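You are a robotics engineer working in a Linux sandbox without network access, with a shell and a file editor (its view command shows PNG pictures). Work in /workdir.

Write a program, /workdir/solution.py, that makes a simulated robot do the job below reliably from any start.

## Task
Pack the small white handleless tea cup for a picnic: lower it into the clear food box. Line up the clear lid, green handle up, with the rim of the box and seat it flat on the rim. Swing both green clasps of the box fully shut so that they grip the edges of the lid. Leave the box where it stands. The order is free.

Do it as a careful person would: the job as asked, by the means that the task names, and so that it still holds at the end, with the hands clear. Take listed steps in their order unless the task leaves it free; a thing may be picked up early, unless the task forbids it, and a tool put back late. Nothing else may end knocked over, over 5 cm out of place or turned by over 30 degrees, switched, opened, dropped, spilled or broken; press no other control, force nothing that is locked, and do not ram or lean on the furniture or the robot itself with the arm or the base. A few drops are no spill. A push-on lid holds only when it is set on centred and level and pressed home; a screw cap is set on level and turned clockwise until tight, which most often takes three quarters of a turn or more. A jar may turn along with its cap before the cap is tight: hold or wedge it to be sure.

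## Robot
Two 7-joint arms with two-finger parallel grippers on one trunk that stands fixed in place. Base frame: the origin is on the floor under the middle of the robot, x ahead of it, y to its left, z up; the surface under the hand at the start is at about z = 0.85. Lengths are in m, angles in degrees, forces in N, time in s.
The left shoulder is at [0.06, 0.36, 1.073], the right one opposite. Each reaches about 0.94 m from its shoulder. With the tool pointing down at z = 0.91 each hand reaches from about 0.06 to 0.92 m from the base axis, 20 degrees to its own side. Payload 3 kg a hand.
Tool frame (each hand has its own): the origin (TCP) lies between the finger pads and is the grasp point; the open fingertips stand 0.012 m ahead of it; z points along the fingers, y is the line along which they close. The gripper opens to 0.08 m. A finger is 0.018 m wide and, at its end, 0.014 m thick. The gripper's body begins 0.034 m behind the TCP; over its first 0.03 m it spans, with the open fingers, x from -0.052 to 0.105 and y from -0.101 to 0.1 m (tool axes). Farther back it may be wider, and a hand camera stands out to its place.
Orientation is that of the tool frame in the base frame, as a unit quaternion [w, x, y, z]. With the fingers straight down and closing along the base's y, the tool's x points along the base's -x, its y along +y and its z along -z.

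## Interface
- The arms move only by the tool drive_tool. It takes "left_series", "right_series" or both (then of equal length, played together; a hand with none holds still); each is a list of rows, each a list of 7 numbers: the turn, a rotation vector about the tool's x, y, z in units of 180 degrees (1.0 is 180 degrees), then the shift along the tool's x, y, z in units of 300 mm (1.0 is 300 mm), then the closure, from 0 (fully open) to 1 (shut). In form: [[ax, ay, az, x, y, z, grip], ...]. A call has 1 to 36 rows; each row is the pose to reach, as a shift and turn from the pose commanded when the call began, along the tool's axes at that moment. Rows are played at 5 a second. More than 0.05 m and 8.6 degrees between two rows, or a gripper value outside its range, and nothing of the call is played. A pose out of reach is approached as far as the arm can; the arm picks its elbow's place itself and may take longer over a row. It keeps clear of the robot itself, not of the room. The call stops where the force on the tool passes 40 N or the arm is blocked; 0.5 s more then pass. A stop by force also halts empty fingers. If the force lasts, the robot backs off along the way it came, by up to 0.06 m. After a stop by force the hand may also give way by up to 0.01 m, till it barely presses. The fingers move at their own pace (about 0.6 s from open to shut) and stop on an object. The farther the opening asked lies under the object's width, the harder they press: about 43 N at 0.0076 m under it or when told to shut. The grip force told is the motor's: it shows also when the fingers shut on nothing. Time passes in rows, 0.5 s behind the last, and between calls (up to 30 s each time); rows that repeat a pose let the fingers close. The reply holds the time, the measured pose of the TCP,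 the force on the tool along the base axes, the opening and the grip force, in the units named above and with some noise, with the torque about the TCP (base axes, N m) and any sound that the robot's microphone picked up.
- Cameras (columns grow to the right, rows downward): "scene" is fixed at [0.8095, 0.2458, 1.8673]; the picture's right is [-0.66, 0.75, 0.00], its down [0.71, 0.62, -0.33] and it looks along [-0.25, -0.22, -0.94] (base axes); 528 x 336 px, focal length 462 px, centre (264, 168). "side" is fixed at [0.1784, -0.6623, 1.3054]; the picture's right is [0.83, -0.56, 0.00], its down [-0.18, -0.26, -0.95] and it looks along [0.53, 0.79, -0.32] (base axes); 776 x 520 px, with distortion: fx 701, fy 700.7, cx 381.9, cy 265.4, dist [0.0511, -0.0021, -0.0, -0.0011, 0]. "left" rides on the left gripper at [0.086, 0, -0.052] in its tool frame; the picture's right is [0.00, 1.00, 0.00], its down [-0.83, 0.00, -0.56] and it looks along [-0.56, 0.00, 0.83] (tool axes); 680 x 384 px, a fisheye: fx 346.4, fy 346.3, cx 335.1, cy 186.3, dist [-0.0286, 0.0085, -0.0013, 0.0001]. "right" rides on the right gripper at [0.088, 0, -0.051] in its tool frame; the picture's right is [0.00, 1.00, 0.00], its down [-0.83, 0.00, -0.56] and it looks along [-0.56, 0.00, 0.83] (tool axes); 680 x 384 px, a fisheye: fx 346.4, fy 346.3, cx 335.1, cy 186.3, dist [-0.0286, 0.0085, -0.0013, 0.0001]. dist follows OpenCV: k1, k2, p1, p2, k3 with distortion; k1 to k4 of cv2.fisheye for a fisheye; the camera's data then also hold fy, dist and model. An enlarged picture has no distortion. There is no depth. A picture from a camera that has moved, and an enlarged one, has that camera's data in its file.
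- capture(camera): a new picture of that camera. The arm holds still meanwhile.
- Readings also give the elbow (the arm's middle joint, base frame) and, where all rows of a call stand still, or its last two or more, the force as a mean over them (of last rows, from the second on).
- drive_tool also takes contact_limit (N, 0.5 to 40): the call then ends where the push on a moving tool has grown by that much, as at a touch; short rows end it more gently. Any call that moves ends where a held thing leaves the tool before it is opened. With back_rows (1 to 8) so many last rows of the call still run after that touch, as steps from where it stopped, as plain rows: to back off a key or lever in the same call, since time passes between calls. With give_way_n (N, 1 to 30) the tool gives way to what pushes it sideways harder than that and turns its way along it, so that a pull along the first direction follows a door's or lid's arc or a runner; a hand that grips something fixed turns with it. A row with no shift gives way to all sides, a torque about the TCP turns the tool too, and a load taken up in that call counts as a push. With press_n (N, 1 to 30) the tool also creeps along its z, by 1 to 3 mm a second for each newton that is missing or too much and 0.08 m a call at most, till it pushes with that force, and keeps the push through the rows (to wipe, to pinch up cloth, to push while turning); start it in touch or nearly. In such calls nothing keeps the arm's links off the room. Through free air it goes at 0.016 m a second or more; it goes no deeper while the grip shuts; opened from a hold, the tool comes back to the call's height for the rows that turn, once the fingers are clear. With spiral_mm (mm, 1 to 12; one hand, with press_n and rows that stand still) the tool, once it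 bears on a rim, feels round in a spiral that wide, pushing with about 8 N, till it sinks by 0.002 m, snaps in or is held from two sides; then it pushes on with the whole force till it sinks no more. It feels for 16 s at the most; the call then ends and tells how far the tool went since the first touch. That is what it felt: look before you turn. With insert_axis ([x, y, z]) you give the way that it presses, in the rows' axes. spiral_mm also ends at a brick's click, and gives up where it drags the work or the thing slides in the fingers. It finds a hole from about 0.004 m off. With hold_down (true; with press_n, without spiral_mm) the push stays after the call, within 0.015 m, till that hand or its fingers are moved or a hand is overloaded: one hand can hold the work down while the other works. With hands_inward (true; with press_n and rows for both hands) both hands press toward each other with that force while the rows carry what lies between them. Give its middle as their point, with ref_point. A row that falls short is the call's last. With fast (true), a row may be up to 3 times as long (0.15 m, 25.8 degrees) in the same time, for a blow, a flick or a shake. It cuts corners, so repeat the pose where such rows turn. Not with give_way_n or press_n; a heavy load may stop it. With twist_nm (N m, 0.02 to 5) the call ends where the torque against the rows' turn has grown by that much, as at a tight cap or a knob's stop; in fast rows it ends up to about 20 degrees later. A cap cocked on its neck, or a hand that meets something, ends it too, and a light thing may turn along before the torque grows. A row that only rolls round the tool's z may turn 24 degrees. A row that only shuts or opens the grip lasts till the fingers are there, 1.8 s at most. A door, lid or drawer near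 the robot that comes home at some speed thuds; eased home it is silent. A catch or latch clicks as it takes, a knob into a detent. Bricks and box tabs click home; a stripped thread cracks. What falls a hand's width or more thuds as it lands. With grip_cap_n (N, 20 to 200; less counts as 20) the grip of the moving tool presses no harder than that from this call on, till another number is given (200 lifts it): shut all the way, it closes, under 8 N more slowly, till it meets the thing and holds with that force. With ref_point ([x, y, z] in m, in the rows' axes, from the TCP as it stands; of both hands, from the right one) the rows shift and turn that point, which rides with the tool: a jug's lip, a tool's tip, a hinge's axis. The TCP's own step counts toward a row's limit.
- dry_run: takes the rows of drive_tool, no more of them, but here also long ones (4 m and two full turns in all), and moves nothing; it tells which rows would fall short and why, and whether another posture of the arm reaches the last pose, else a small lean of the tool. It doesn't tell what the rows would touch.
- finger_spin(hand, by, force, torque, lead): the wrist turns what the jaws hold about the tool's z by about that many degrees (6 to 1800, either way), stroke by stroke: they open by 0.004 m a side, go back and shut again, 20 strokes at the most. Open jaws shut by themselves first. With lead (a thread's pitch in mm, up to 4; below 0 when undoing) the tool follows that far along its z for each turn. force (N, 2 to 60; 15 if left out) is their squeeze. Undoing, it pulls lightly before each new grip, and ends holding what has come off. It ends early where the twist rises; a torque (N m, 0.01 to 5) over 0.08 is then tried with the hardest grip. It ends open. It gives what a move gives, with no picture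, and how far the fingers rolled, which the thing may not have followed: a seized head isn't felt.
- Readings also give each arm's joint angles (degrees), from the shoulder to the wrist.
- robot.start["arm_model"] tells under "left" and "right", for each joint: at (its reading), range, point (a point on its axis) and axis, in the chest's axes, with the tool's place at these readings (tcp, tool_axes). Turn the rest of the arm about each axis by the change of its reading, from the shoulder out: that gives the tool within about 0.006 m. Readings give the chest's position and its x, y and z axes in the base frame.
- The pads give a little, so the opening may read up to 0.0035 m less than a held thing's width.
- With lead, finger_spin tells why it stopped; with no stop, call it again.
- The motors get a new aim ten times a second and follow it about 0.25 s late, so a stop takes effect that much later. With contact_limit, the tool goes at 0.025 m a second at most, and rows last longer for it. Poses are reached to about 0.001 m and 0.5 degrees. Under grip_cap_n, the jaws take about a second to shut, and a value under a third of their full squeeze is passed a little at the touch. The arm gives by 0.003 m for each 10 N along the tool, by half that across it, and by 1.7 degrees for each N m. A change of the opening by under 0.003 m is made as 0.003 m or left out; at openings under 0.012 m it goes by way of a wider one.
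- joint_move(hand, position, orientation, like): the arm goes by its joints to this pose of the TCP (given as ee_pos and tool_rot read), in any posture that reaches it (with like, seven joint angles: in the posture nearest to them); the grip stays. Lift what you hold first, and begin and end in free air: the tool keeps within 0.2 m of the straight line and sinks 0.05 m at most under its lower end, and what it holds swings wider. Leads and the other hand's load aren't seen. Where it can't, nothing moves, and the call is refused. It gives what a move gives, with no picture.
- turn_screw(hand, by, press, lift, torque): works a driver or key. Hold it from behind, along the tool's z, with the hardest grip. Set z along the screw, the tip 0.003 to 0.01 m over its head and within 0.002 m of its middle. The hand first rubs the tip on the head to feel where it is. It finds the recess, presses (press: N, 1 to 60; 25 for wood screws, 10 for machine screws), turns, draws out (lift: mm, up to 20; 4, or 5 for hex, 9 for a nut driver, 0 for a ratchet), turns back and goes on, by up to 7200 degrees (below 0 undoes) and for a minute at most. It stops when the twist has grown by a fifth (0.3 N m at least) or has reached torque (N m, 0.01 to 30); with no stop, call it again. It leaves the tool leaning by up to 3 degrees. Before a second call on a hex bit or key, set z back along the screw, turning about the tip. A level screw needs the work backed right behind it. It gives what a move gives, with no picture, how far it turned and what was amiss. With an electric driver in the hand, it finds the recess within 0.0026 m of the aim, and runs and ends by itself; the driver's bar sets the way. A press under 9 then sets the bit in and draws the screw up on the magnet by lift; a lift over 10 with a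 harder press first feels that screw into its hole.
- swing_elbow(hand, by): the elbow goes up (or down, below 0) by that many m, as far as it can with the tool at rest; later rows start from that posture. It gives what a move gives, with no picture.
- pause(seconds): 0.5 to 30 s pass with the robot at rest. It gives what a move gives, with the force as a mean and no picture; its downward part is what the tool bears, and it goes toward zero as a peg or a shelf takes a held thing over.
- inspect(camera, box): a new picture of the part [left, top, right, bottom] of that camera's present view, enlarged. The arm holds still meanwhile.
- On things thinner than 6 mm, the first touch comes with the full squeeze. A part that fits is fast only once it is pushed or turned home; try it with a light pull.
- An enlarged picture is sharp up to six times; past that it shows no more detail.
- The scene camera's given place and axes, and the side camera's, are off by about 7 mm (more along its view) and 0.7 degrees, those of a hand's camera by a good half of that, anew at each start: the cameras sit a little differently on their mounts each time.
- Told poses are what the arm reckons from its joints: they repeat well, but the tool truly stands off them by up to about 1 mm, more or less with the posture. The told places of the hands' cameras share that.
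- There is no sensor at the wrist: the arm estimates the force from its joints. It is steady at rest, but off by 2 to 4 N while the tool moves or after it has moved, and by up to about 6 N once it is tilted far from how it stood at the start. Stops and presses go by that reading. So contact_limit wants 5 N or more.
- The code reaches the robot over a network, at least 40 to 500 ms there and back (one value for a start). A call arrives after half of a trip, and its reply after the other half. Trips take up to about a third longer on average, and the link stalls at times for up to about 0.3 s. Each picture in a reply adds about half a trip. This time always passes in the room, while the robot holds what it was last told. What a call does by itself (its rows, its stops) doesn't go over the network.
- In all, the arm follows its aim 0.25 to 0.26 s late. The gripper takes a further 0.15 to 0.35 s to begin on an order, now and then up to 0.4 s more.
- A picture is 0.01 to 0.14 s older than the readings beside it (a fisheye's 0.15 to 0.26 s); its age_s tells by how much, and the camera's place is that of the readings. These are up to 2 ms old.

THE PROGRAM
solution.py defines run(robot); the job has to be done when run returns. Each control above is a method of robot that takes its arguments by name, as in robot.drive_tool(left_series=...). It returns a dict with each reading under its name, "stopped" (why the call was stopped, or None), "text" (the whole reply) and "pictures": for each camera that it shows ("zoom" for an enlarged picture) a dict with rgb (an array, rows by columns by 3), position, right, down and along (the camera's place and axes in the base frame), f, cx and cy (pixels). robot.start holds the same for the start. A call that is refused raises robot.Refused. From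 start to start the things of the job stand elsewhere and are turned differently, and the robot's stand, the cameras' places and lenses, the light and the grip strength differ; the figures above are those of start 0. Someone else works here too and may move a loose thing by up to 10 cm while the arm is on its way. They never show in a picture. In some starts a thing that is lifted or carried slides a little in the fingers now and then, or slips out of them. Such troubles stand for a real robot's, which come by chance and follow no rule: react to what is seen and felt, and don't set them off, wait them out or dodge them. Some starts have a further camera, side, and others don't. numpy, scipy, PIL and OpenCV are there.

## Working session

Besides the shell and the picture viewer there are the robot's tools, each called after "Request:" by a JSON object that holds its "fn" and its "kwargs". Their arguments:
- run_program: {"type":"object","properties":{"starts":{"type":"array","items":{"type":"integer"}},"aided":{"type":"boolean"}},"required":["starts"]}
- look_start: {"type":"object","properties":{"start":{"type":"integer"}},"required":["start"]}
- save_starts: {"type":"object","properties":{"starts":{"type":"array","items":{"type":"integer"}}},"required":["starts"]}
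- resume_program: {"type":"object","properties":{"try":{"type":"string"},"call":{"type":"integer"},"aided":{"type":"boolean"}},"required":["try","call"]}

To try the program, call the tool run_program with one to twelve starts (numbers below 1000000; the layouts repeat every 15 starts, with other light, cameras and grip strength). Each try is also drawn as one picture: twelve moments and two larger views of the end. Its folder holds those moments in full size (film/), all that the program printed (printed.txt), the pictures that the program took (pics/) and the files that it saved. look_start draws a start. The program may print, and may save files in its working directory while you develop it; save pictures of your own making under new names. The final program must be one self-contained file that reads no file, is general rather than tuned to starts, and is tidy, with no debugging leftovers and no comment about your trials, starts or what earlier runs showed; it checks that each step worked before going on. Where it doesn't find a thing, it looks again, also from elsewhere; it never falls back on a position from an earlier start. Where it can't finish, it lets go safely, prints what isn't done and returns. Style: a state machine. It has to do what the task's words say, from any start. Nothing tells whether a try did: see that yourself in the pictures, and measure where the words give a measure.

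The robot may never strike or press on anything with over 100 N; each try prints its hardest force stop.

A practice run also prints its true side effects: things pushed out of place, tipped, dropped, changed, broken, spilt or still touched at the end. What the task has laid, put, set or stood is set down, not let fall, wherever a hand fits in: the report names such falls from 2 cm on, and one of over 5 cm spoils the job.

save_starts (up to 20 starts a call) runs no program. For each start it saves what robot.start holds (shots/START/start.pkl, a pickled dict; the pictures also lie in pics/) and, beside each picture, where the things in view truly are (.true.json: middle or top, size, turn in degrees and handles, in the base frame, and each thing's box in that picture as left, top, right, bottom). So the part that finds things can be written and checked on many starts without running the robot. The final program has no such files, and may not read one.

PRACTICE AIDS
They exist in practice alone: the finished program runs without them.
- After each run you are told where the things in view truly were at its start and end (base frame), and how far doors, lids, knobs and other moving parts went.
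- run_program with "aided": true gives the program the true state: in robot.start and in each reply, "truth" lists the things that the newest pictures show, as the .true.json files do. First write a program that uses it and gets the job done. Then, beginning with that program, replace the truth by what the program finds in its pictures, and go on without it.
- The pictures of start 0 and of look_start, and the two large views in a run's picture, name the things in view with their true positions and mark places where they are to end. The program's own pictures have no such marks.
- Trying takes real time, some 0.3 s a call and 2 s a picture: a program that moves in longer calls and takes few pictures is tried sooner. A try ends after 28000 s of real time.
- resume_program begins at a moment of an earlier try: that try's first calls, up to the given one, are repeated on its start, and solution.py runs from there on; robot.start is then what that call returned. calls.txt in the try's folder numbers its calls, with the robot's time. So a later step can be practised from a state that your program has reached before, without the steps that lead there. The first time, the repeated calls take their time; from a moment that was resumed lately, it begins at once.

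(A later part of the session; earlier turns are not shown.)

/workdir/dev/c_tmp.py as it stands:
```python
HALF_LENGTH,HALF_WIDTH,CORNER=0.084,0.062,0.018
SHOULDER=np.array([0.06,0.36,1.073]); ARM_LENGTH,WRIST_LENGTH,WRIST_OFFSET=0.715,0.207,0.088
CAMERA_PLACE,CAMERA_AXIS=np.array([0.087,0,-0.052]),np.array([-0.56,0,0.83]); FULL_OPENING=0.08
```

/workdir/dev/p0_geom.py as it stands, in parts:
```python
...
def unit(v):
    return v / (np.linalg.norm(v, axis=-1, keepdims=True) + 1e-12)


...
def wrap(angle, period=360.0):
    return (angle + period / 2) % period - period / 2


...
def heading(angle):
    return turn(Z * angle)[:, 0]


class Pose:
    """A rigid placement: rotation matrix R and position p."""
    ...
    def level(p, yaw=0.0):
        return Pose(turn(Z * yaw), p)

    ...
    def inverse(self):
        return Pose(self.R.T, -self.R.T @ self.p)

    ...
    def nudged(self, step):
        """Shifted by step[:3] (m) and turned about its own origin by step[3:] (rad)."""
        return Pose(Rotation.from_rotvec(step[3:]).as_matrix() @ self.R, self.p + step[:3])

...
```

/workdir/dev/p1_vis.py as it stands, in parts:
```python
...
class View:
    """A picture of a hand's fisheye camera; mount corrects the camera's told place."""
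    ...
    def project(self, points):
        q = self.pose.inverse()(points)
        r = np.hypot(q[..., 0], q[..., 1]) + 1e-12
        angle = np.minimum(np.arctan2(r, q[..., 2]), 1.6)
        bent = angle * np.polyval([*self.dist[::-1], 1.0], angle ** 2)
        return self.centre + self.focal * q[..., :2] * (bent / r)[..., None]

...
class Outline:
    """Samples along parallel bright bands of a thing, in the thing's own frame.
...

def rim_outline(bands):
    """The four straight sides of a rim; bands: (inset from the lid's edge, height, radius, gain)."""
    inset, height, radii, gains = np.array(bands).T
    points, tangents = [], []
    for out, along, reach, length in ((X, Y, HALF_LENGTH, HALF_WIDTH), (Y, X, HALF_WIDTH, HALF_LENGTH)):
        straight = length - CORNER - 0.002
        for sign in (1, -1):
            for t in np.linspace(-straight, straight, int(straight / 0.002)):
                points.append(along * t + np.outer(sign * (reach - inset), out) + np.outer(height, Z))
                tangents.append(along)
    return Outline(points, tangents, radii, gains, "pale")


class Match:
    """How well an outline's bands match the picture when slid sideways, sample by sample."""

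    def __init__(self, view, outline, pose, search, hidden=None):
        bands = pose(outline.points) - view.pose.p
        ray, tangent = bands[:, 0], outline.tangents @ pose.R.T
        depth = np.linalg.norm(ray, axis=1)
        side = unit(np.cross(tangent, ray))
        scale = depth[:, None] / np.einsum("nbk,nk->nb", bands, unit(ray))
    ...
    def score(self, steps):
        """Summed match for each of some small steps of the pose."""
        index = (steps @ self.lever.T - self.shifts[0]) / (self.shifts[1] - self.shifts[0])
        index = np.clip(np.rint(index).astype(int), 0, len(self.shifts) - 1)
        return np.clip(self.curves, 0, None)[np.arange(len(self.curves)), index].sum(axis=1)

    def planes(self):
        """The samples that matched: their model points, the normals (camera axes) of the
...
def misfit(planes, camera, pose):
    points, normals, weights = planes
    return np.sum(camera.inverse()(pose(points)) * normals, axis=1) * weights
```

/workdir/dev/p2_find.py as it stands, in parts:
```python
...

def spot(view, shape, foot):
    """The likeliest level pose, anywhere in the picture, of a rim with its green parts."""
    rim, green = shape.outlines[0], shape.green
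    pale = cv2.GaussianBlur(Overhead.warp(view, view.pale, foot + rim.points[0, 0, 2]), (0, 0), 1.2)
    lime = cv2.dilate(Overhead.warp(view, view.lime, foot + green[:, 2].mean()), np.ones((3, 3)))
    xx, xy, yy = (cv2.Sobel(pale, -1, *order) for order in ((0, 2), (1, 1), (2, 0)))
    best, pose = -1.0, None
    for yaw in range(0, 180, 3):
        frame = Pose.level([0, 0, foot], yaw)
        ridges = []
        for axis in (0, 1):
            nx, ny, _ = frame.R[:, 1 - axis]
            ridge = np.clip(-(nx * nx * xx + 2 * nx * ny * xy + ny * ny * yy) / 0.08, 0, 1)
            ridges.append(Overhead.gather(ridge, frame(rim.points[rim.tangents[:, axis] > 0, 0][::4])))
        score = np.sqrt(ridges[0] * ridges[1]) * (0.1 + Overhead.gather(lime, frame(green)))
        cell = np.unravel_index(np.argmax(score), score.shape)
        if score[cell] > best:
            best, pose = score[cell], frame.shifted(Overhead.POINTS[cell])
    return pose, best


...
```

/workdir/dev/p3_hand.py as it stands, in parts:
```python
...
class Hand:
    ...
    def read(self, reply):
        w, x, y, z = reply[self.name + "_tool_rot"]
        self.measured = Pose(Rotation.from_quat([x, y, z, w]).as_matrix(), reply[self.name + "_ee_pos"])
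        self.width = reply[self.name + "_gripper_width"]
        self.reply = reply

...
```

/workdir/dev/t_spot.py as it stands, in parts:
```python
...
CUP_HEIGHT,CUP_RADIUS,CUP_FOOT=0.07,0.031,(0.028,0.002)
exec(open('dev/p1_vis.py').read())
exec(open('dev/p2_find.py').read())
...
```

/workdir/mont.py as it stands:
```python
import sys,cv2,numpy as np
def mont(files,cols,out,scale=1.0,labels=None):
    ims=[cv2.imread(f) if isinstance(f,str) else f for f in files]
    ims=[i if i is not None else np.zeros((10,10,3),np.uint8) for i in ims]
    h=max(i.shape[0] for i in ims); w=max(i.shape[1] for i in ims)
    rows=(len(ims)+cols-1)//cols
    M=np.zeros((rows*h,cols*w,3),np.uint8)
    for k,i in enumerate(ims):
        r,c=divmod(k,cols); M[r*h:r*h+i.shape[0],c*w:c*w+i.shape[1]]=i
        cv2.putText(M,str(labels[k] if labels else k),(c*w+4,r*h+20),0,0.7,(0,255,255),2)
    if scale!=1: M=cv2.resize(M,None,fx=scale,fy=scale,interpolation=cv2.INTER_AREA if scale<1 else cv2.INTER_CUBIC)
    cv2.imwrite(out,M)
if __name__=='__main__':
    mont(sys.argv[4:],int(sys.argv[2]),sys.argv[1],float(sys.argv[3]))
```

View /tmp/a.png

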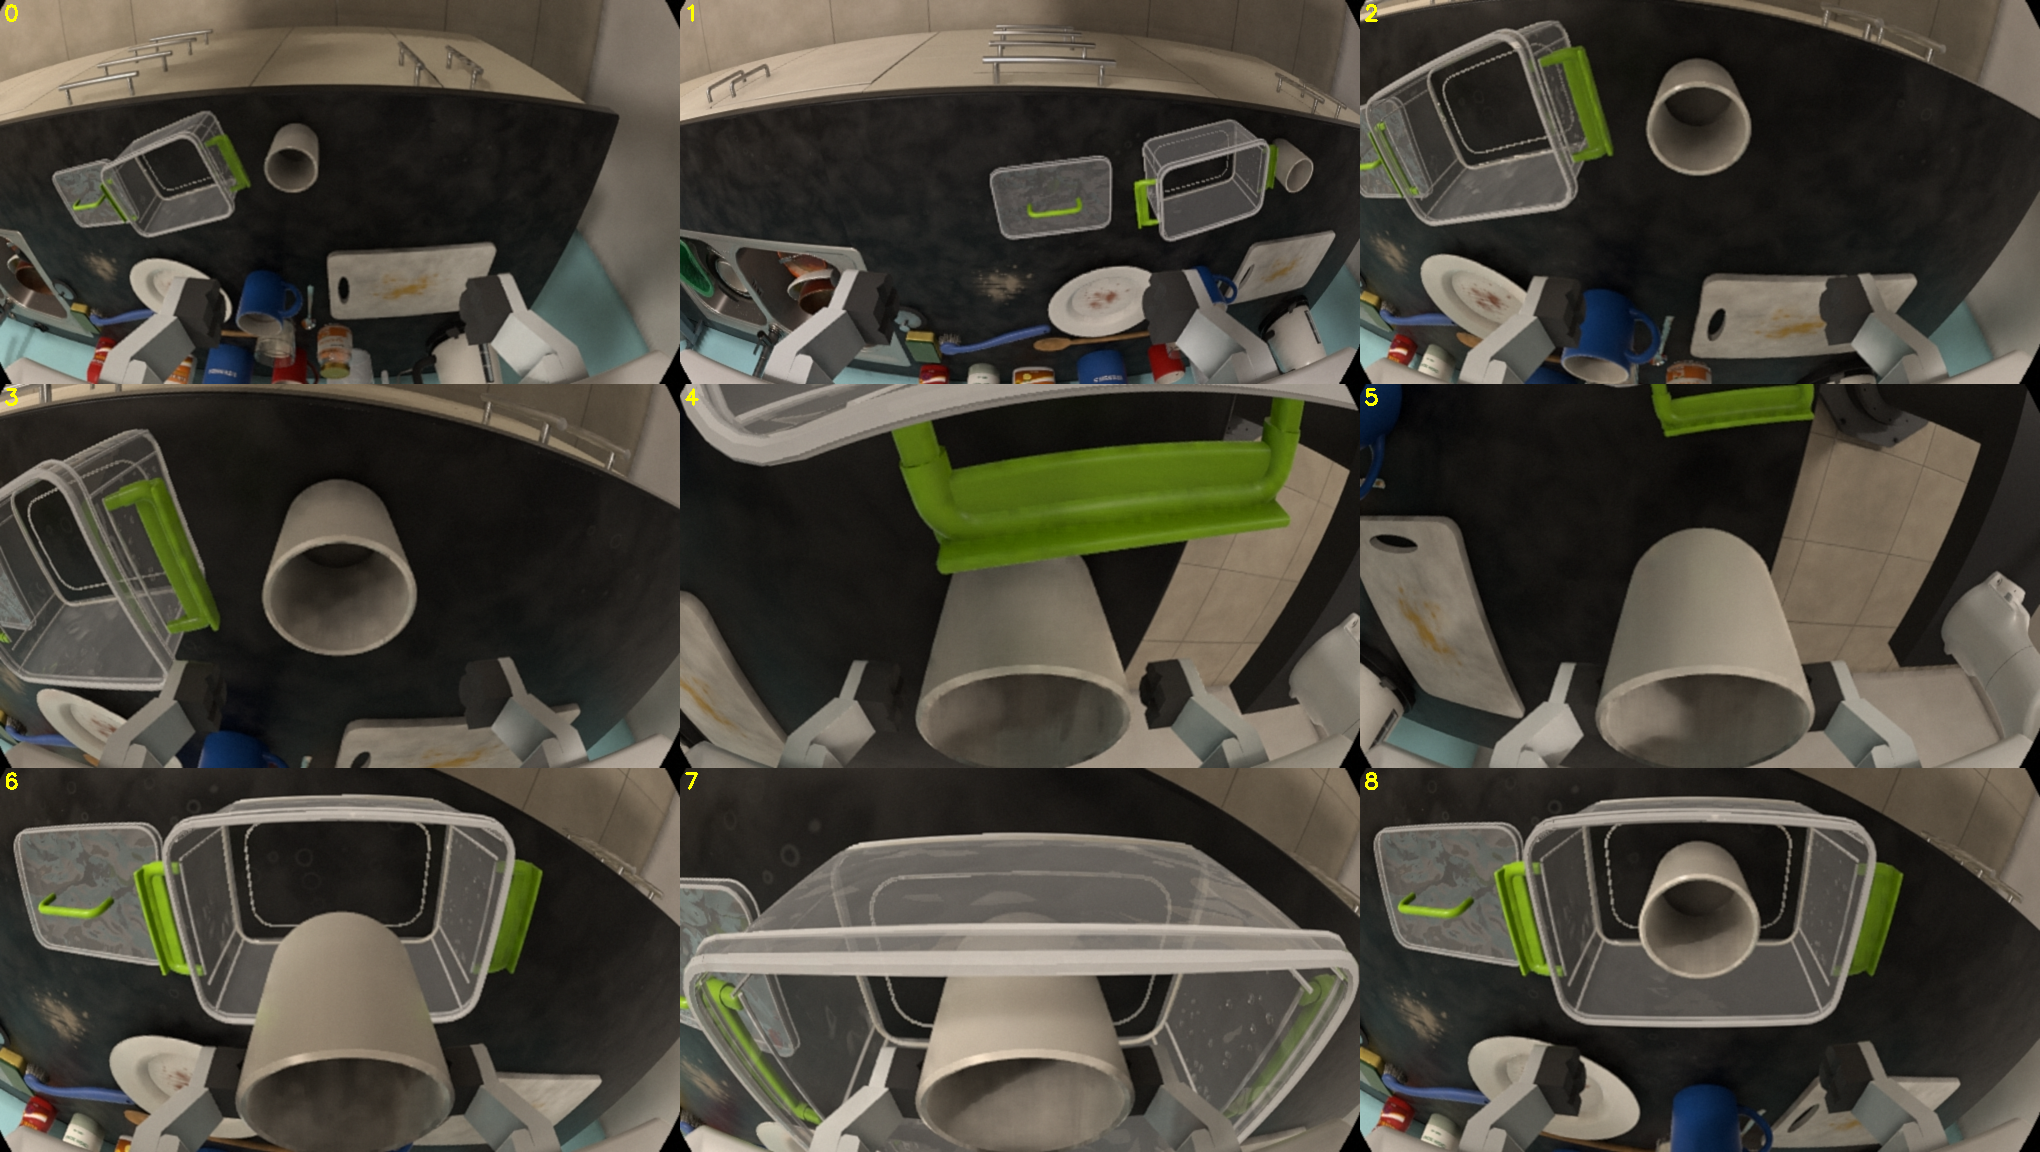

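View /tmp/b.png

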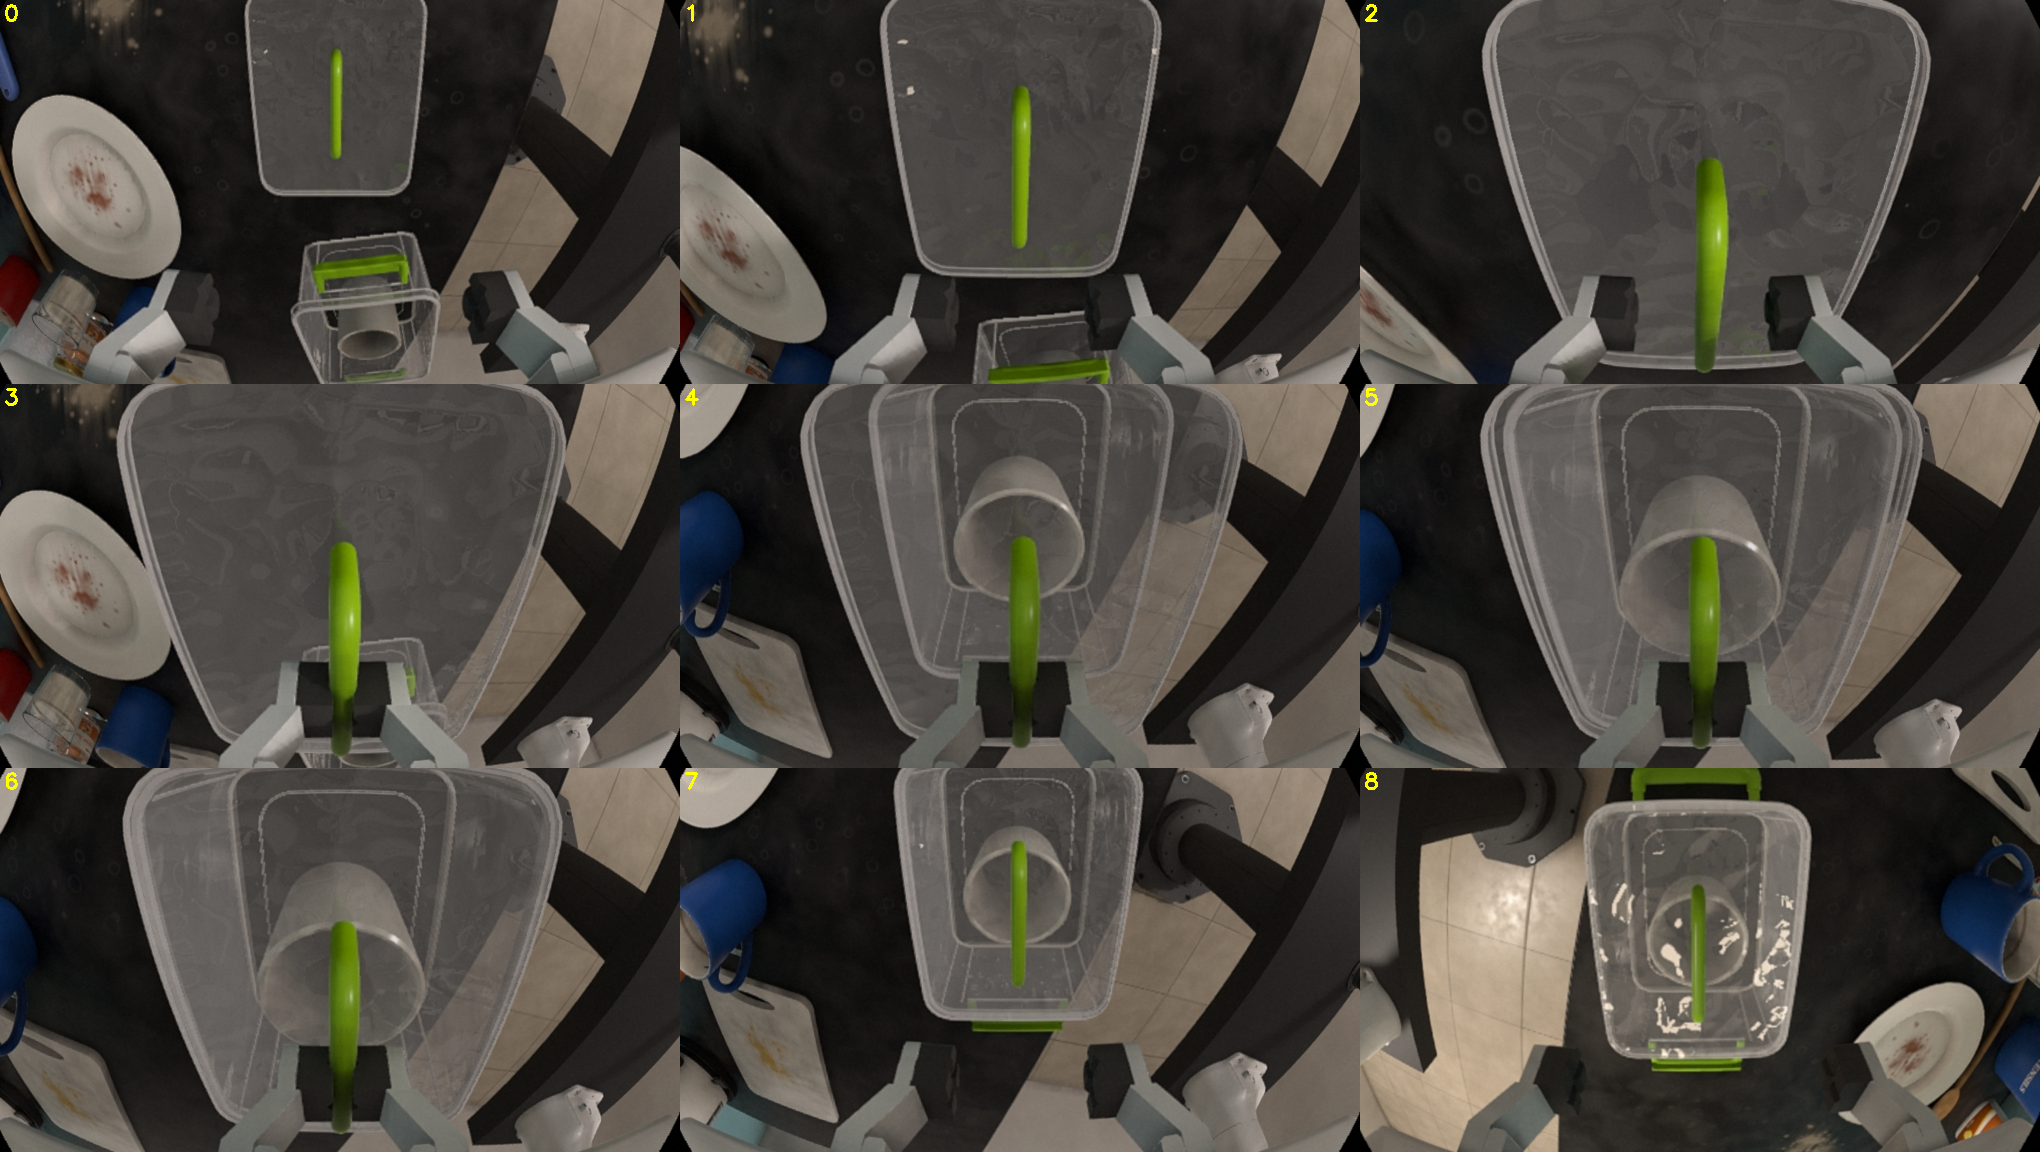

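```bash
cd /workdir; python3 - <<'E'
import re
s=open('dev/p1_vis.py').read()
a=s.index('def rim_outline'); b=s.index('class Match')
s=s[:a]+'''def rim_outline(bands):
    """A rim with round corners; bands: (inset from the lid's edge, height, radius, gain)."""
    inset, height, radii, gains = np.array(bands).T
    inner = np.array([HALF_LENGTH - CORNER, HALF_WIDTH - CORNER, 0])
    corners = [inner * [sx, sy, 0] for sx, sy in ((1, 1), (-1, 1), (-1, -1), (1, -1))]
    track = []
    for k, corner in enumerate(corners):
        count = int(np.linalg.norm(corner - corners[k - 1]) / 0.004)
        track += [(p, heading(90 * k)) for p in np.linspace(corners[k - 1], corner, count + 1)]
        track += [(corner, heading(90 * k + a)) for a in (15, 30, 45, 60, 75)]
    return Outline([p + np.outer(CORNER - inset, out) + np.outer(height, Z) for p, out in track],
                   [np.cross(Z, out) for _, out in track], radii, gains, "pale")


'''+s[b:]
open('dev/p1_vis.py','w').write(s)
E
cat > dev/cal2.py <<'E'
import pickle,sys
sys.path.insert(0,'/workdir')
exec(open('dev/p0_geom.py').read())
exec(open('dev/c_tmp.py').read())
exec(open('dev/p1_vis.py').read())
from mont import mont
I=Pose(np.eye(3),np.zeros(3))
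def truth_pose(T,name):
    t=[t for t in T if t['name']==name][0]
    return Pose.level([*t['centre'][:2],t['foot_top_z'][0]],t['yaw']+90)
def grid(*ax): return np.stack(np.meshgrid(*ax,indexing='ij'),-1).reshape(-1,len(ax))
def single(v,outs,pose):
    ms=[Match(v,o,pose,0.012) for o in outs]
    r=np.arange(-0.008,0.0081,0.001)
    G=grid(r,r,r,[0],[0],np.radians([-1,0,1]))
    pose=pose.nudged(G[np.argmax(sum(m.score(G) for m in ms))])
    for s in (0.002,0.001):
        pl=[Match(v,o,pose,s).planes() for o in outs]
        x=least_squares(lambda x:np.r_[np.concatenate([misfit(p,v.pose,pose.nudged(x)) for p in pl]),x/0.02],np.zeros(6),loss='cauchy',f_scale=0.5).x
        pose=pose.nudged(x)
    return pose,pl
def bundle(vs,outs,pose,fixz=True,pls=None,verbose=True):
    pls=pls or [single(v,outs,pose)[1] for v in vs]
    x=np.zeros(12); m=np.array([1,1,0 if fixz else 1,0,0,1])
    for it in range(3):
        def f(x):
            M=I.nudged(x[:6]); P=pose.nudged(x[6:]*m)
            return np.r_[np.concatenate([misfit(p,v.told@M,P) for v,pl in zip(vs,pls) for p in pl]),x/0.05]
        r=least_squares(f,x,loss='cauchy',f_scale=0.7,x_scale=0.001); x=r.x
        M=I.nudged(x[:6]); P=pose.nudged(x[6:]*m)
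        for v in vs: v.pose=v.told@M
        pls=[[Match(v,o,P,0.0015).planes() for o in outs] for v in vs]
    if verbose: print('mount mm',np.round(x[:3]*1e3,2),'deg',np.round(np.degrees(x[3:6]),2),'pose',np.round(x[6:9]*1e3,2),np.round(np.degrees(x[11]),2),'med',np.round(np.median(np.abs(r.fun)),3),len(r.fun))
    return M,P,pls
BOX=[(0.004,0.0815,0.0016,1),(0.002,0.075,0.0008,0.8)]
LID=[(0.0012,0.008,0.001,1),(0.0005,0.0005,0.0006,0.9)]
RUNS=[f'runs/012_start{n}/log.pkl' for n in (0,2,5,6,10,13)]
if __name__=='__main__':
    np.set_printoptions(suppress=True,linewidth=200)
    for run in RUNS:
        log=pickle.load(open(run,'rb')); print(run)
        for h in ('left','right'):
            L=[l for l in log if l['h']==h and l['tag'] in('cal','survey')]
            for fz in (True,False):
                bundle([View(l['c'],I) for l in L],[rim_outline(BOX)],truth_pose(L[1]['truth'],'clear food box'),fz)
E
python3 dev/cal2.py
```

```text
runs/012_start0/log.pkl
mount mm [ 2.57 -2.45  1.26] deg [-0.5  -0.2   0.46] pose [0.18 0.07 0.  ] -0.34 med 0.186 680
mount mm [ 2.72 -1.29  0.5 ] deg [-0.39 -0.21  0.34] pose [0.3  0.14 0.97] -0.23 med 0.165 681
mount mm [ 2.26  4.12 -2.27] deg [-0.31  0.22 -0.08] pose [-0.36 -1.    0.  ] 0.07 med 0.24 680
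mount mm [ 2.05  5.77 -3.57] deg [-0.17  0.22 -0.02] pose [-0.23 -1.2   1.61] 0.02 med 0.173 680
runs/012_start2/log.pkl
mount mm [-1.89 -1.3   1.19] deg [-0.47 -0.09  0.29] pose [ 0.27 -0.55  0.  ] -0.01 med 0.205 665
mount mm [-2.   -0.49  0.43] deg [-0.4  -0.05  0.27] pose [ 0.33 -0.5   0.87] 0.02 med 0.207 665
mount mm [-3.37  1.96  5.53] deg [ 0.03  0.34 -0.14] pose [-1.19 -0.17 -0.  ] 0.4 med 0.21 664
mount mm [-3.44  2.63  5.05] deg [ 0.09  0.34 -0.1 ] pose [-1.11 -0.19  0.59] 0.35 med 0.204 664
runs/012_start5/log.pkl
mount mm [-0.37 -1.99 -0.21] deg [ 0.18 -0.53 -0.2 ] pose [-2.   -0.81  0.  ] -0.37 med 0.226 674
mount mm [-0.22 -1.19 -0.8 ] deg [ 0.24 -0.54 -0.23] pose [-1.91 -0.71  0.78] -0.35 med 0.222 674
mount mm [-0.86 -2.88 10.64] deg [-0.05  0.06 -0.26] pose [-0.94  0.03  0.  ] 0.16 med 0.182 680
mount mm [-0.94 -2.36 10.24] deg [-0.    0.07 -0.24] pose [-0.89 -0.01  0.51] 0.13 med 0.181 680
runs/012_start6/log.pkl
mount mm [ 5.19 -1.56  8.14] deg [-0.31 -0.27  1.17] pose [ 0.33 -1.1   0.  ] -0.56 med 0.202 659
mount mm [ 5.2  -1.25  7.92] deg [-0.27 -0.26  1.14] pose [ 0.34 -1.08  0.24] -0.52 med 0.193 658
mount mm [1.93 8.61 6.64] deg [ 1.9  -0.56  1.45] pose [1.22 4.28 0.  ] -1.2 med 0.244 396
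mount mm [2.26 2.13 9.5 ] deg [ 0.79 -0.5   0.79] pose [ 1.08  5.03 -3.76] -0.33 med 0.221 356
runs/012_start10/log.pkl
mount mm [ 0.28 -3.32  3.92] deg [-0.21 -0.52  0.29] pose [0.59 1.26 0.  ] 0.01 med 0.183 679
mount mm [ 0.31 -2.42  3.24] deg [-0.12 -0.51  0.25] pose [0.65 1.31 0.82] 0.06 med 0.175 678
mount mm [-0.33 -3.89  2.94] deg [-0.38  0.37 -0.2 ] pose [-0.04 -0.08  0.  ] 0.74 med 0.233 679
mount mm [-0.47 -2.66  1.95] deg [-0.27  0.37 -0.15] pose [ 0.06 -0.16  1.19] 0.68 med 0.194 680
runs/012_start13/log.pkl
mount mm [ 3.79  3.02 -1.6 ] deg [-0.19 -0.14 -0.26] pose [ 0.24 -1.6   0.  ] -0.25 med 0.256 656
mount mm [ 3.81  4.17 -2.7 ] deg [-0.11 -0.13 -0.31] pose [ 0.3  -1.56  1.32] -0.2 med 0.206 659
mount mm [0.57 0.6  8.17] deg [-0.53  0.98 -0.14] pose [ 0.21 -1.05  0.  ] 0.24 med 0.248 680
mount mm [0.61 2.35 6.53] deg [-0.41  0.96 -0.07] pose [ 0.3  -1.16  1.97] 0.19 med 0.174 680
```

```bash
cd /workdir; cat > dev/cal3.py <<'E'
exec(open('dev/cal2.py').read().split("if __name__")[0])
np.set_printoptions(suppress=True,linewidth=200,precision=3)
exec(open('dev/p2_find.py').read())
class S: pass
SB=S(); SB.outlines=[rim_outline(BOX)]; SB.green=np.array([[s*0.11,t,0.063] for s in(1,-1) for t in np.linspace(-0.028,0.028,7)])
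groups=[]
for run in RUNS:
    log=pickle.load(open(run,'rb'))
    for h in ('left','right'):
        L=[l for l in log if l['h']==h and l['tag'] in('cal','survey')]
        vs=[View(l['c'],I) for l in L]; T=truth_pose(L[1]['truth'],'clear food box')
        pls=[]
        for v in vs:
            P,_=spot(v,SB,0.85); P=Pose.level(P.p,T.yaw+wrap(P.yaw-T.yaw,180))
            pls.append(single(v,SB.outlines,P)[1])
        M,P,pls=bundle(vs,SB.outlines,T,False,pls)
        groups.append(dict(run=run,h=h,M=M,P=P,T=T,vs=vs))
pickle.dump([{k:(v if k not in('M','P','T') else (v.R,v.p)) for k,v in g.items() if k!='vs'} for g in groups],open('/tmp/groups.pkl','wb'))
from scipy.optimize import minimize
def total(bands,corner):
    global CORNER
    CORNER=corner; o=rim_outline(bands)
    return np.mean([Match(v,o,g['P'],0.0002).score(np.zeros((1,6)))[0]/len(o.points) for g in groups for v in g['vs'][1:]])
print(total(BOX,0.018))
for c in (0.014,0.015,0.016,0.017,0.018,0.019,0.02,0.021,0.022,0.024): print(c,total(BOX,c))
E
python3 dev/cal3.py
```

```text
mount mm [ 2.72 -1.29  0.5 ] deg [-0.39 -0.21  0.34] pose [0.3  0.14 0.97] -0.23 med 0.165 681
mount mm [ 2.05  5.77 -3.57] deg [-0.17  0.22 -0.02] pose [-0.23 -1.2   1.61] 0.02 med 0.173 680
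mount mm [-2.01 -0.49  0.42] deg [-0.4  -0.05  0.27] pose [ 0.33 -0.5   0.88] 0.02 med 0.206 664
mount mm [-3.44  2.63  5.05] deg [ 0.09  0.34 -0.1 ] pose [-1.11 -0.19  0.59] 0.35 med 0.204 664
mount mm [-0.22 -1.19 -0.8 ] deg [ 0.24 -0.54 -0.23] pose [-1.91 -0.71  0.78] -0.35 med 0.222 674
mount mm [-0.86 -2.31 10.23] deg [ 0.01  0.05 -0.23] pose [-0.88 -0.01  0.51] 0.12 med 0.18 673
mount mm [ 5.2  -1.27  7.92] deg [-0.27 -0.26  1.14] pose [ 0.34 -1.08  0.23] -0.53 med 0.193 659
mount mm [7.04 5.12 6.59] deg [ 0.83 -1.54  1.05] pose [ 7.72  5.2  -6.55] -0.96 med 0.18 384
mount mm [ 0.3  -2.42  3.24] deg [-0.12 -0.51  0.25] pose [0.65 1.31 0.82] 0.06 med 0.175 678
mount mm [-0.47 -2.66  1.95] deg [-0.27  0.37 -0.15] pose [ 0.06 -0.16  1.19] 0.68 med 0.194 680
mount mm [ 3.81  4.17 -2.7 ] deg [-0.11 -0.13 -0.31] pose [ 0.3  -1.56  1.31] -0.2 med 0.206 659
mount mm [0.61 2.35 6.53] deg [-0.41  0.96 -0.07] pose [ 0.3  -1.16  1.97] 0.19 med 0.173 680
0.7392108340963759
0.014 0.6593382693874944
0.015 0.6753575115519661
0.016 0.6968294093190038
0.017 0.7181603590968894
0.018 0.7392108340963759
0.019 0.7541971053052725
0.02 0.7619519624097709
0.021 0.7610427875593345
0.022 0.7535788785232076
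0.024 0.727766148062274
```

```bash
cd /workdir; cat > /tmp/v.py <<'E'
exec(open('dev/cal2.py').read().split("if __name__")[0])
np.set_printoptions(suppress=True,linewidth=200,precision=3)
exec(open('dev/p2_find.py').read())
class S: pass
SB=S(); SB.outlines=[rim_outline(BOX)]; SB.green=np.array([[s*0.11,t,0.063] for s in(1,-1) for t in np.linspace(-0.028,0.028,7)])
log=pickle.load(open(RUNS[3],'rb'))
L=[l for l in log if l['h']=='right' and l['tag'] in('cal','survey')]
T=truth_pose(L[1]['truth'],'clear food box');ims=[]
for l in L:
    v=View(l['c'],I); P,s=spot(v,SB,0.85); P2,pl=single(v,SB.outlines,P)
    print(s,(P.p-T.p)*1e3,(P2.p-T.p)*1e3,P2.tilt,len(pl[0][0]))
    im=l['c']['rgb'][...,::-1].copy()
    for u in v.project(P2(SB.outlines[0].points[:,0])): cv2.circle(im,tuple(np.rint(u).astype(int)),1,(0,0,255),-1)
    ims.append(im)
mont(ims,3,'/tmp/a.png')
E
python3 /tmp/v.py
```

```text
0.82372720710116 [-3.5 15.5  0. ] [-8.932 -0.885 12.47 ] 0.8862402883691126 109
0.7781685318685646 [4.  5.5 0. ] [11.832  0.974 -4.333] 1.4370659234256122 98
0.9145663627626428 [1.5 8.  0. ] [-6.15   3.277 -0.526] 0.5709932520165388 79
0.7816190262171712 [1.5 5.5 0. ] [-0.578  3.848  4.719] 0.4935825262188126 85
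0.5376421484607077 [1.5 3.  0. ] [ 6.594  7.084 -7.493] 0.9750753631379884 102
```

View /tmp/a.png

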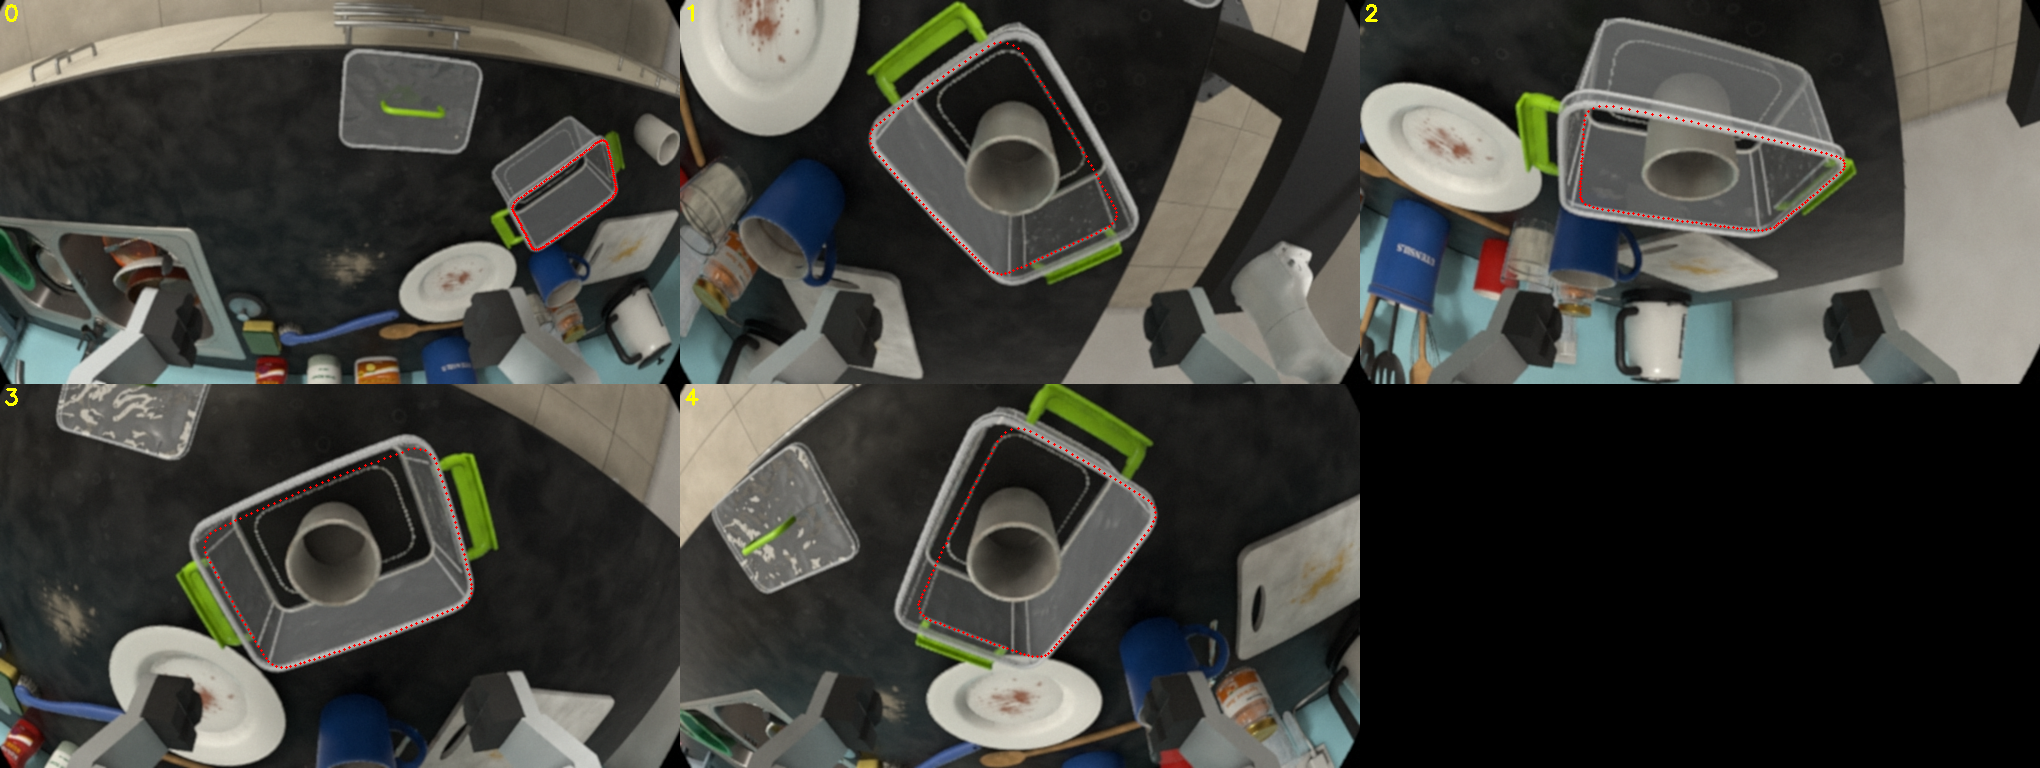

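```bash
cd /workdir; cat > dev/p1_vis.py <<'E'


# ---------------------------------------------------------------- pictures

class View:
    """A picture of a hand's fisheye camera; mount corrects the camera's told place."""

    def __init__(self, picture, mount):
        axes = np.c_[picture["right"], picture["down"], picture["along"]]
        self.told = Pose(Rotation.from_matrix(axes).as_matrix(), picture["position"])
        self.pose = self.told @ mount
        self.focal = np.array([picture["f"], picture.get("fy", picture["f"])])
        self.centre = np.array([picture["cx"], picture["cy"]]) - 0.5
        self.dist = picture["dist"]
        rgb = picture["rgb"].astype(np.float32)
        red, green, blue = cv2.split(cv2.GaussianBlur(rgb, (0, 0), 0.8))
        pale = cv2.GaussianBlur(rgb.min(axis=2), (0, 0), 0.7)
        self.pale = pale / max(np.percentile(pale, 99), 60.0)
        self.lime = (np.clip(((green - blue) / (green + 10) - 0.25) / 0.3, 0, 1)
                     * np.clip((green / (red + 5) - 1.0) / 0.12, 0, 1))
        self.bright = np.maximum(np.maximum(red, green), blue)

    def project(self, points):
        q = self.pose.inverse()(points)
        r = np.hypot(q[..., 0], q[..., 1]) + 1e-12
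        angle = np.minimum(np.arctan2(r, q[..., 2]), 1.6)
        bent = angle * np.polyval([*self.dist[::-1], 1.0], angle ** 2)
        return self.centre + self.focal * q[..., :2] * (bent / r)[..., None]

    def sample(self, image, points):
        """The image's values at rows of points; NaN outside the picture."""
        return cv2.remap(image, self.project(points).astype(np.float32), None, cv2.INTER_LINEAR,
                         borderMode=cv2.BORDER_CONSTANT, borderValue=np.nan)


class Rim:
    """The pale bands that run round the box or the lid, sampled in the thing's own frame.

    Each band is (inset from the lid's edge, height, half width, brightness).
    """

    def __init__(self, bands):
        inset, height, self.radii, self.gains = np.array(bands).T
        inner = np.array([HALF_LENGTH - CORNER, HALF_WIDTH - CORNER, 0])
        corners = [inner * [sx, sy, 0] for sx, sy in ((1, 1), (-1, 1), (-1, -1), (1, -1))]
        track = []
        for k, corner in enumerate(corners):
            count = int(np.linalg.norm(corner - corners[k - 1]) / 0.004)
            track += [(p, heading(90 * k)) for p in np.linspace(corners[k - 1], corner, count + 1)]
            track += [(corner, heading(90 * k + a)) for a in (15, 30, 45, 60, 75)]
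        self.points = np.array([p + np.outer(CORNER - inset, out) + np.outer(height, Z) for p, out in track])
        self.tangents = np.array([np.cross(Z, out) for _, out in track])


class Match:
    """How well a rim's bands match the picture when slid sideways, sample by sample."""

    def __init__(self, view, rim, pose, search):
        bands = pose(rim.points) - view.pose.p
        ray, tangent = bands[:, 0], rim.tangents @ pose.R.T
        depth = np.linalg.norm(ray, axis=1)
        side = unit(np.cross(tangent, ray))
        scale = depth[:, None] / np.einsum("nbk,nk->nb", bands, unit(ray))
        offsets = np.einsum("nbk,nk->nb", bands, side) * scale
        pixel = depth / view.focal[0]
        step = max(0.4 * np.median(pixel), 1e-4)
        margin = rim.radii.max() + 3 * pixel[:, None]
        span = int((np.abs(offsets) + margin).max() / step) + 1
        slack = int(search / step) + 2
        grid = np.arange(-span, span + 1) * step
        blur = (1.3 * pixel + 1e-4)[:, None, None]
        inside = (rim.radii * scale)[..., None] - np.abs(grid - offsets[..., None])
        template = unit(np.diff((rim.gains[:, None] * (1 + np.tanh(inside / blur))).max(axis=1)))
        window = ((grid[1:] > offsets.min(axis=1, keepdims=True) - margin)
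                  & (grid[1:] < offsets.max(axis=1, keepdims=True) + margin))

        line = np.arange(-span - slack, span + slack + 1) * step
        across = view.pose.p + ray[:, None] + side[:, None] * line[:, None]
        slope = np.diff(np.mean([view.sample(view.pale, across + tangent[:, None] * t)
                                 for t in np.linspace(-0.0016, 0.0016, 5)], axis=0))
        windows = np.lib.stride_tricks.sliding_window_view(slope, 2 * span, axis=1)
        self.seen = ~(np.isnan(windows[:, slack]) & window).any(axis=1)
        windows = np.nan_to_num(windows)
        overlap = np.einsum("nsk,nk->ns", windows, template)
        energy = np.einsum("nsk,nk->ns", windows ** 2, window.astype(float))
        faint = (0.03 ** 2 * step / pixel)[:, None]
        self.curves = np.clip(overlap / np.sqrt(energy + faint), 0, None) * self.seen[:, None]
        self.step, self.slack = step, slack
        self.lever = np.c_[side, np.cross(view.pose.p + ray - pose.p, side)]

        best = np.argmax(overlap * self.curves, axis=1)
        every = np.arange(len(best))
        self.found = rows = np.flatnonzero((best > 0) & (best < 2 * slack) & (self.curves[every, best] > 0.5))
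        before, peak, after = (overlap[rows, best[rows] + k] for k in (-1, 0, 1))
        fine = np.clip(0.5 * (after - before) / np.maximum(2 * peak - before - after, 1e-9), -1, 1)
        self.shift = (best[rows] - slack + fine) * step
        self.local = rim.points[rows, 0]
        self.normals = unit(np.cross(tangent[rows], ray[rows] + side[rows] * self.shift[:, None])) @ view.pose.R
        self.weights = self.curves[rows, best[rows]] ** 2 / pixel[rows]

    def score(self, steps):
        """Mean match of the visible samples for each of some small steps of the pose."""
        index = np.rint(steps @ self.lever.T / self.step).astype(int) + self.slack
        values = self.curves[np.arange(len(self.curves)), np.clip(index, 0, 2 * self.slack)]
        return values.sum(axis=1) / max(self.seen.sum(), 0.6 * len(self.seen))

    def consensus(self, spread):
        """The step of the pose that most samples agree on, out of steps that fit a few each."""
        steps = np.zeros((1, 6))
        if len(self.found):
            picks = np.random.default_rng(0).integers(len(self.found), size=(1500, 7))
            a = self.lever[self.found][picks] * spread
            at = a.transpose(0, 2, 1)
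            solved = np.linalg.solve(at @ a + 0.0005 ** 2 * np.eye(6), at @ self.shift[picks, None])[..., 0]
            steps = np.r_[steps, solved[np.abs(solved).max(axis=1) < 2.5] * spread]
        return steps[np.argmax(self.score(steps))]

    def misfit(self, camera, pose):
        """How far, in pixels, the matched samples lie from where the camera would see them."""
        return np.sum(camera.inverse()(pose(self.local)) * self.normals, axis=1) * self.weights


def fit(view, rim, pose, spread, search):
    """Refines a rim's pose, unsure by spread (m and rad); returns it and the match's quality."""
    for reach in (search, search / 2):
        pose = pose.nudged(Match(view, rim, pose, reach).consensus(spread))
    for reach in (0.0015, 0.001):
        match = Match(view, rim, pose, reach)
        step = least_squares(lambda x: np.r_[match.misfit(view.pose, pose.nudged(x * spread)), x],
                             np.zeros(6), loss="cauchy", f_scale=0.6).x
        pose = pose.nudged(step * spread)
    return pose, Match(view, rim, pose, 0.0).score(np.zeros((1, 6)))[0]
E
cat > dev/lab.py <<'E'
import pickle,sys,time
sys.path.insert(0,'/workdir')
exec(open('dev/p0_geom.py').read())
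exec(open('dev/c_tmp.py').read())
CORNER=0.0205
exec(open('dev/p1_vis.py').read())
exec(open('dev/p2_find.py').read())
from mont import mont
np.set_printoptions(suppress=True,linewidth=200,precision=2)
I=Pose(np.eye(3),np.zeros(3))
def truth_pose(T,name):
    t=[t for t in T if t['name']==name]
    return Pose.level([*t[0]['centre'][:2],t[0]['foot_top_z'][0]],t[0]['yaw']+90) if t else None
BOX=[(0.004,0.0815,0.0016,1),(0.002,0.075,0.0008,0.8)]
LID=[(0.0012,0.008,0.001,1),(0.0005,0.0005,0.0006,0.9)]
CLASPS=np.array([[s*0.11,t,0.063] for s in(1,-1) for t in np.linspace(-0.028,0.028,7)])
HANDLE=np.array([[t,0,0.035] for t in np.linspace(-0.028,0.028,9)])
ROUGH=np.array([0.015,0.015,0.015,0.02,0.02,0.04])
RUNS=[f'runs/012_start{n}/log.pkl' for n in (0,2,5,6,10,13)]
def bundle(vs,rim,poses,pose,fixz=False,verbose=True):
    ms=[Match(v,rim,p,0.0015) for v,p in zip(vs,poses)]
    x=np.zeros(12); m=np.array([1,1,0 if fixz else 1,0,0,1])
    for it in range(2):
        def f(x):
            M=I.nudged(x[:6]); P=pose.nudged(x[6:]*m)
            return np.r_[np.concatenate([q.misfit(v.told@M,P) for v,q in zip(vs,ms)]),x/0.05]
        if it==0: x=least_squares(f,x,loss='soft_l1',x_scale=0.001).x
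        r=least_squares(f,x,loss='cauchy',f_scale=0.7,x_scale=0.001); x=r.x
        M=I.nudged(x[:6]); P=pose.nudged(x[6:]*m)
        for v in vs: v.pose=v.told@M
        ms=[Match(v,rim,P,0.0015) for v in vs]
    if verbose: print('mount mm',x[:3]*1e3,'deg',np.degrees(x[3:6]),'pose',x[6:9]*1e3,np.round(np.degrees(x[11]),2),'med',np.round(np.median(np.abs(r.fun)),3),len(r.fun))
    return M,P,ms
def overlay(l,v,rim,P,col=(0,0,255),im=None):
    im=l['c']['rgb'][...,::-1].copy() if im is None else im
    for u in v.project(P(rim.points.reshape(-1,3))): cv2.circle(im,tuple(np.rint(u).astype(int)),0,col,-1)
    return im
E
python3 - <<'E'
s=open('/workdir/dev/p2_find.py').read()
s=s.replace("def spot(view, shape, foot):","def spot(view, rim, green, foot):").replace("    rim, green = shape.outlines[0], shape.green\n","").replace("rim.tangents[:, axis] > 0, 0][::4]","np.abs(rim.tangents[:, axis]) > 0.99, 0][::4]")
open('/workdir/dev/p2_find.py','w').write(s)
E
cat > dev/cal3.py <<'E'
exec(open('dev/lab.py').read())
groups=[]; rim=Rim(BOX)
for run in RUNS:
    log=pickle.load(open(run,'rb'))
    for h in ('left','right'):
        L=[l for l in log if l['h']==h and l['tag'] in('cal','survey')]
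        vs=[View(l['c'],I) for l in L]; T=truth_pose(L[1]['truth'],'clear food box')
        t0=time.time(); r=[fit(v,rim,T,ROUGH,0.025) for v in vs]; print(np.array([q for p,q in r]),round(time.time()-t0,2),end=' ')
        M,P,ms=bundle(vs,rim,[p for p,q in r],T)
        groups.append(dict(run=run,h=h,M=(M.R,M.p),P=(P.R,P.p)))
pickle.dump(groups,open('/tmp/groups.pkl','wb'))
E
python3 dev/cal3.py
```

```text
[0.8  0.85 0.78 0.82 0.73] 0.41 mount mm [ 2.73 -1.17  0.71] deg [-0.37 -0.22  0.34] pose [0.28 0.14 1.07] -0.22 med 0.106 642
[0.75 0.82 0.81 0.8  0.84] 0.39 mount mm [ 1.98  6.04 -3.49] deg [-0.14  0.22 -0.  ] pose [-0.19 -1.23  1.86] 0.02 med 0.134 641
[0.76 0.76 0.72 0.84 0.85] 0.29 mount mm [-2.15 -0.5   0.63] deg [-0.41 -0.02  0.29] pose [ 0.29 -0.47  0.96] -0.01 med 0.163 629
[0.77 0.86 0.86 0.84 0.76] 0.28 mount mm [-3.42  2.79  5.27] deg [ 0.12  0.34 -0.09] pose [-1.13 -0.16  0.65] 0.37 med 0.155 627
[0.79 0.84 0.83 0.81 0.83] 0.31 mount mm [-0.25 -0.84 -0.64] deg [ 0.3  -0.53 -0.26] pose [-1.87 -0.7   0.9 ] -0.33 med 0.173 635
[0.78 0.86 0.86 0.83 0.83] 0.28 mount mm [-0.84 -2.17 10.43] deg [ 0.04  0.03 -0.21] pose [-0.87 -0.01  0.52] 0.11 med 0.12 634
[0.74 0.77 0.8  0.83 0.82] 0.28 mount mm [ 5.28 -1.02  8.01] deg [-0.23 -0.28  1.09] pose [ 0.34 -1.09  0.37] -0.47 med 0.167 624
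[0.74 0.72 0.85 0.82 0.73] 0.28 mount mm [ 0.07 -0.68 14.52] deg [-0.18  0.02  0.48] pose [ 0.77 -0.72  1.94] 0.1 med 0.155 613
[0.74 0.82 0.77 0.8  0.81] 0.27 mount mm [ 0.24 -2.25  3.37] deg [-0.09 -0.49  0.24] pose [0.63 1.32 0.96] 0.06 med 0.116 640
[0.78 0.86 0.86 0.81 0.82] 0.49 mount mm [-0.36 -2.44  2.11] deg [-0.24  0.34 -0.12] pose [ 0.08 -0.15  1.29] 0.66 med 0.138 638
[0.81 0.79 0.74 0.87 0.86] 0.49 mount mm [ 3.75  4.22 -2.49] deg [-0.1  -0.12 -0.31] pose [ 0.31 -1.57  1.33] -0.19 med 0.165 621
[0.78 0.84 0.84 0.85 0.81] 0.44 mount mm [0.57 2.45 6.75] deg [-0.39  0.97 -0.09] pose [ 0.29 -1.13  1.98] 0.2 med 0.135 640
```

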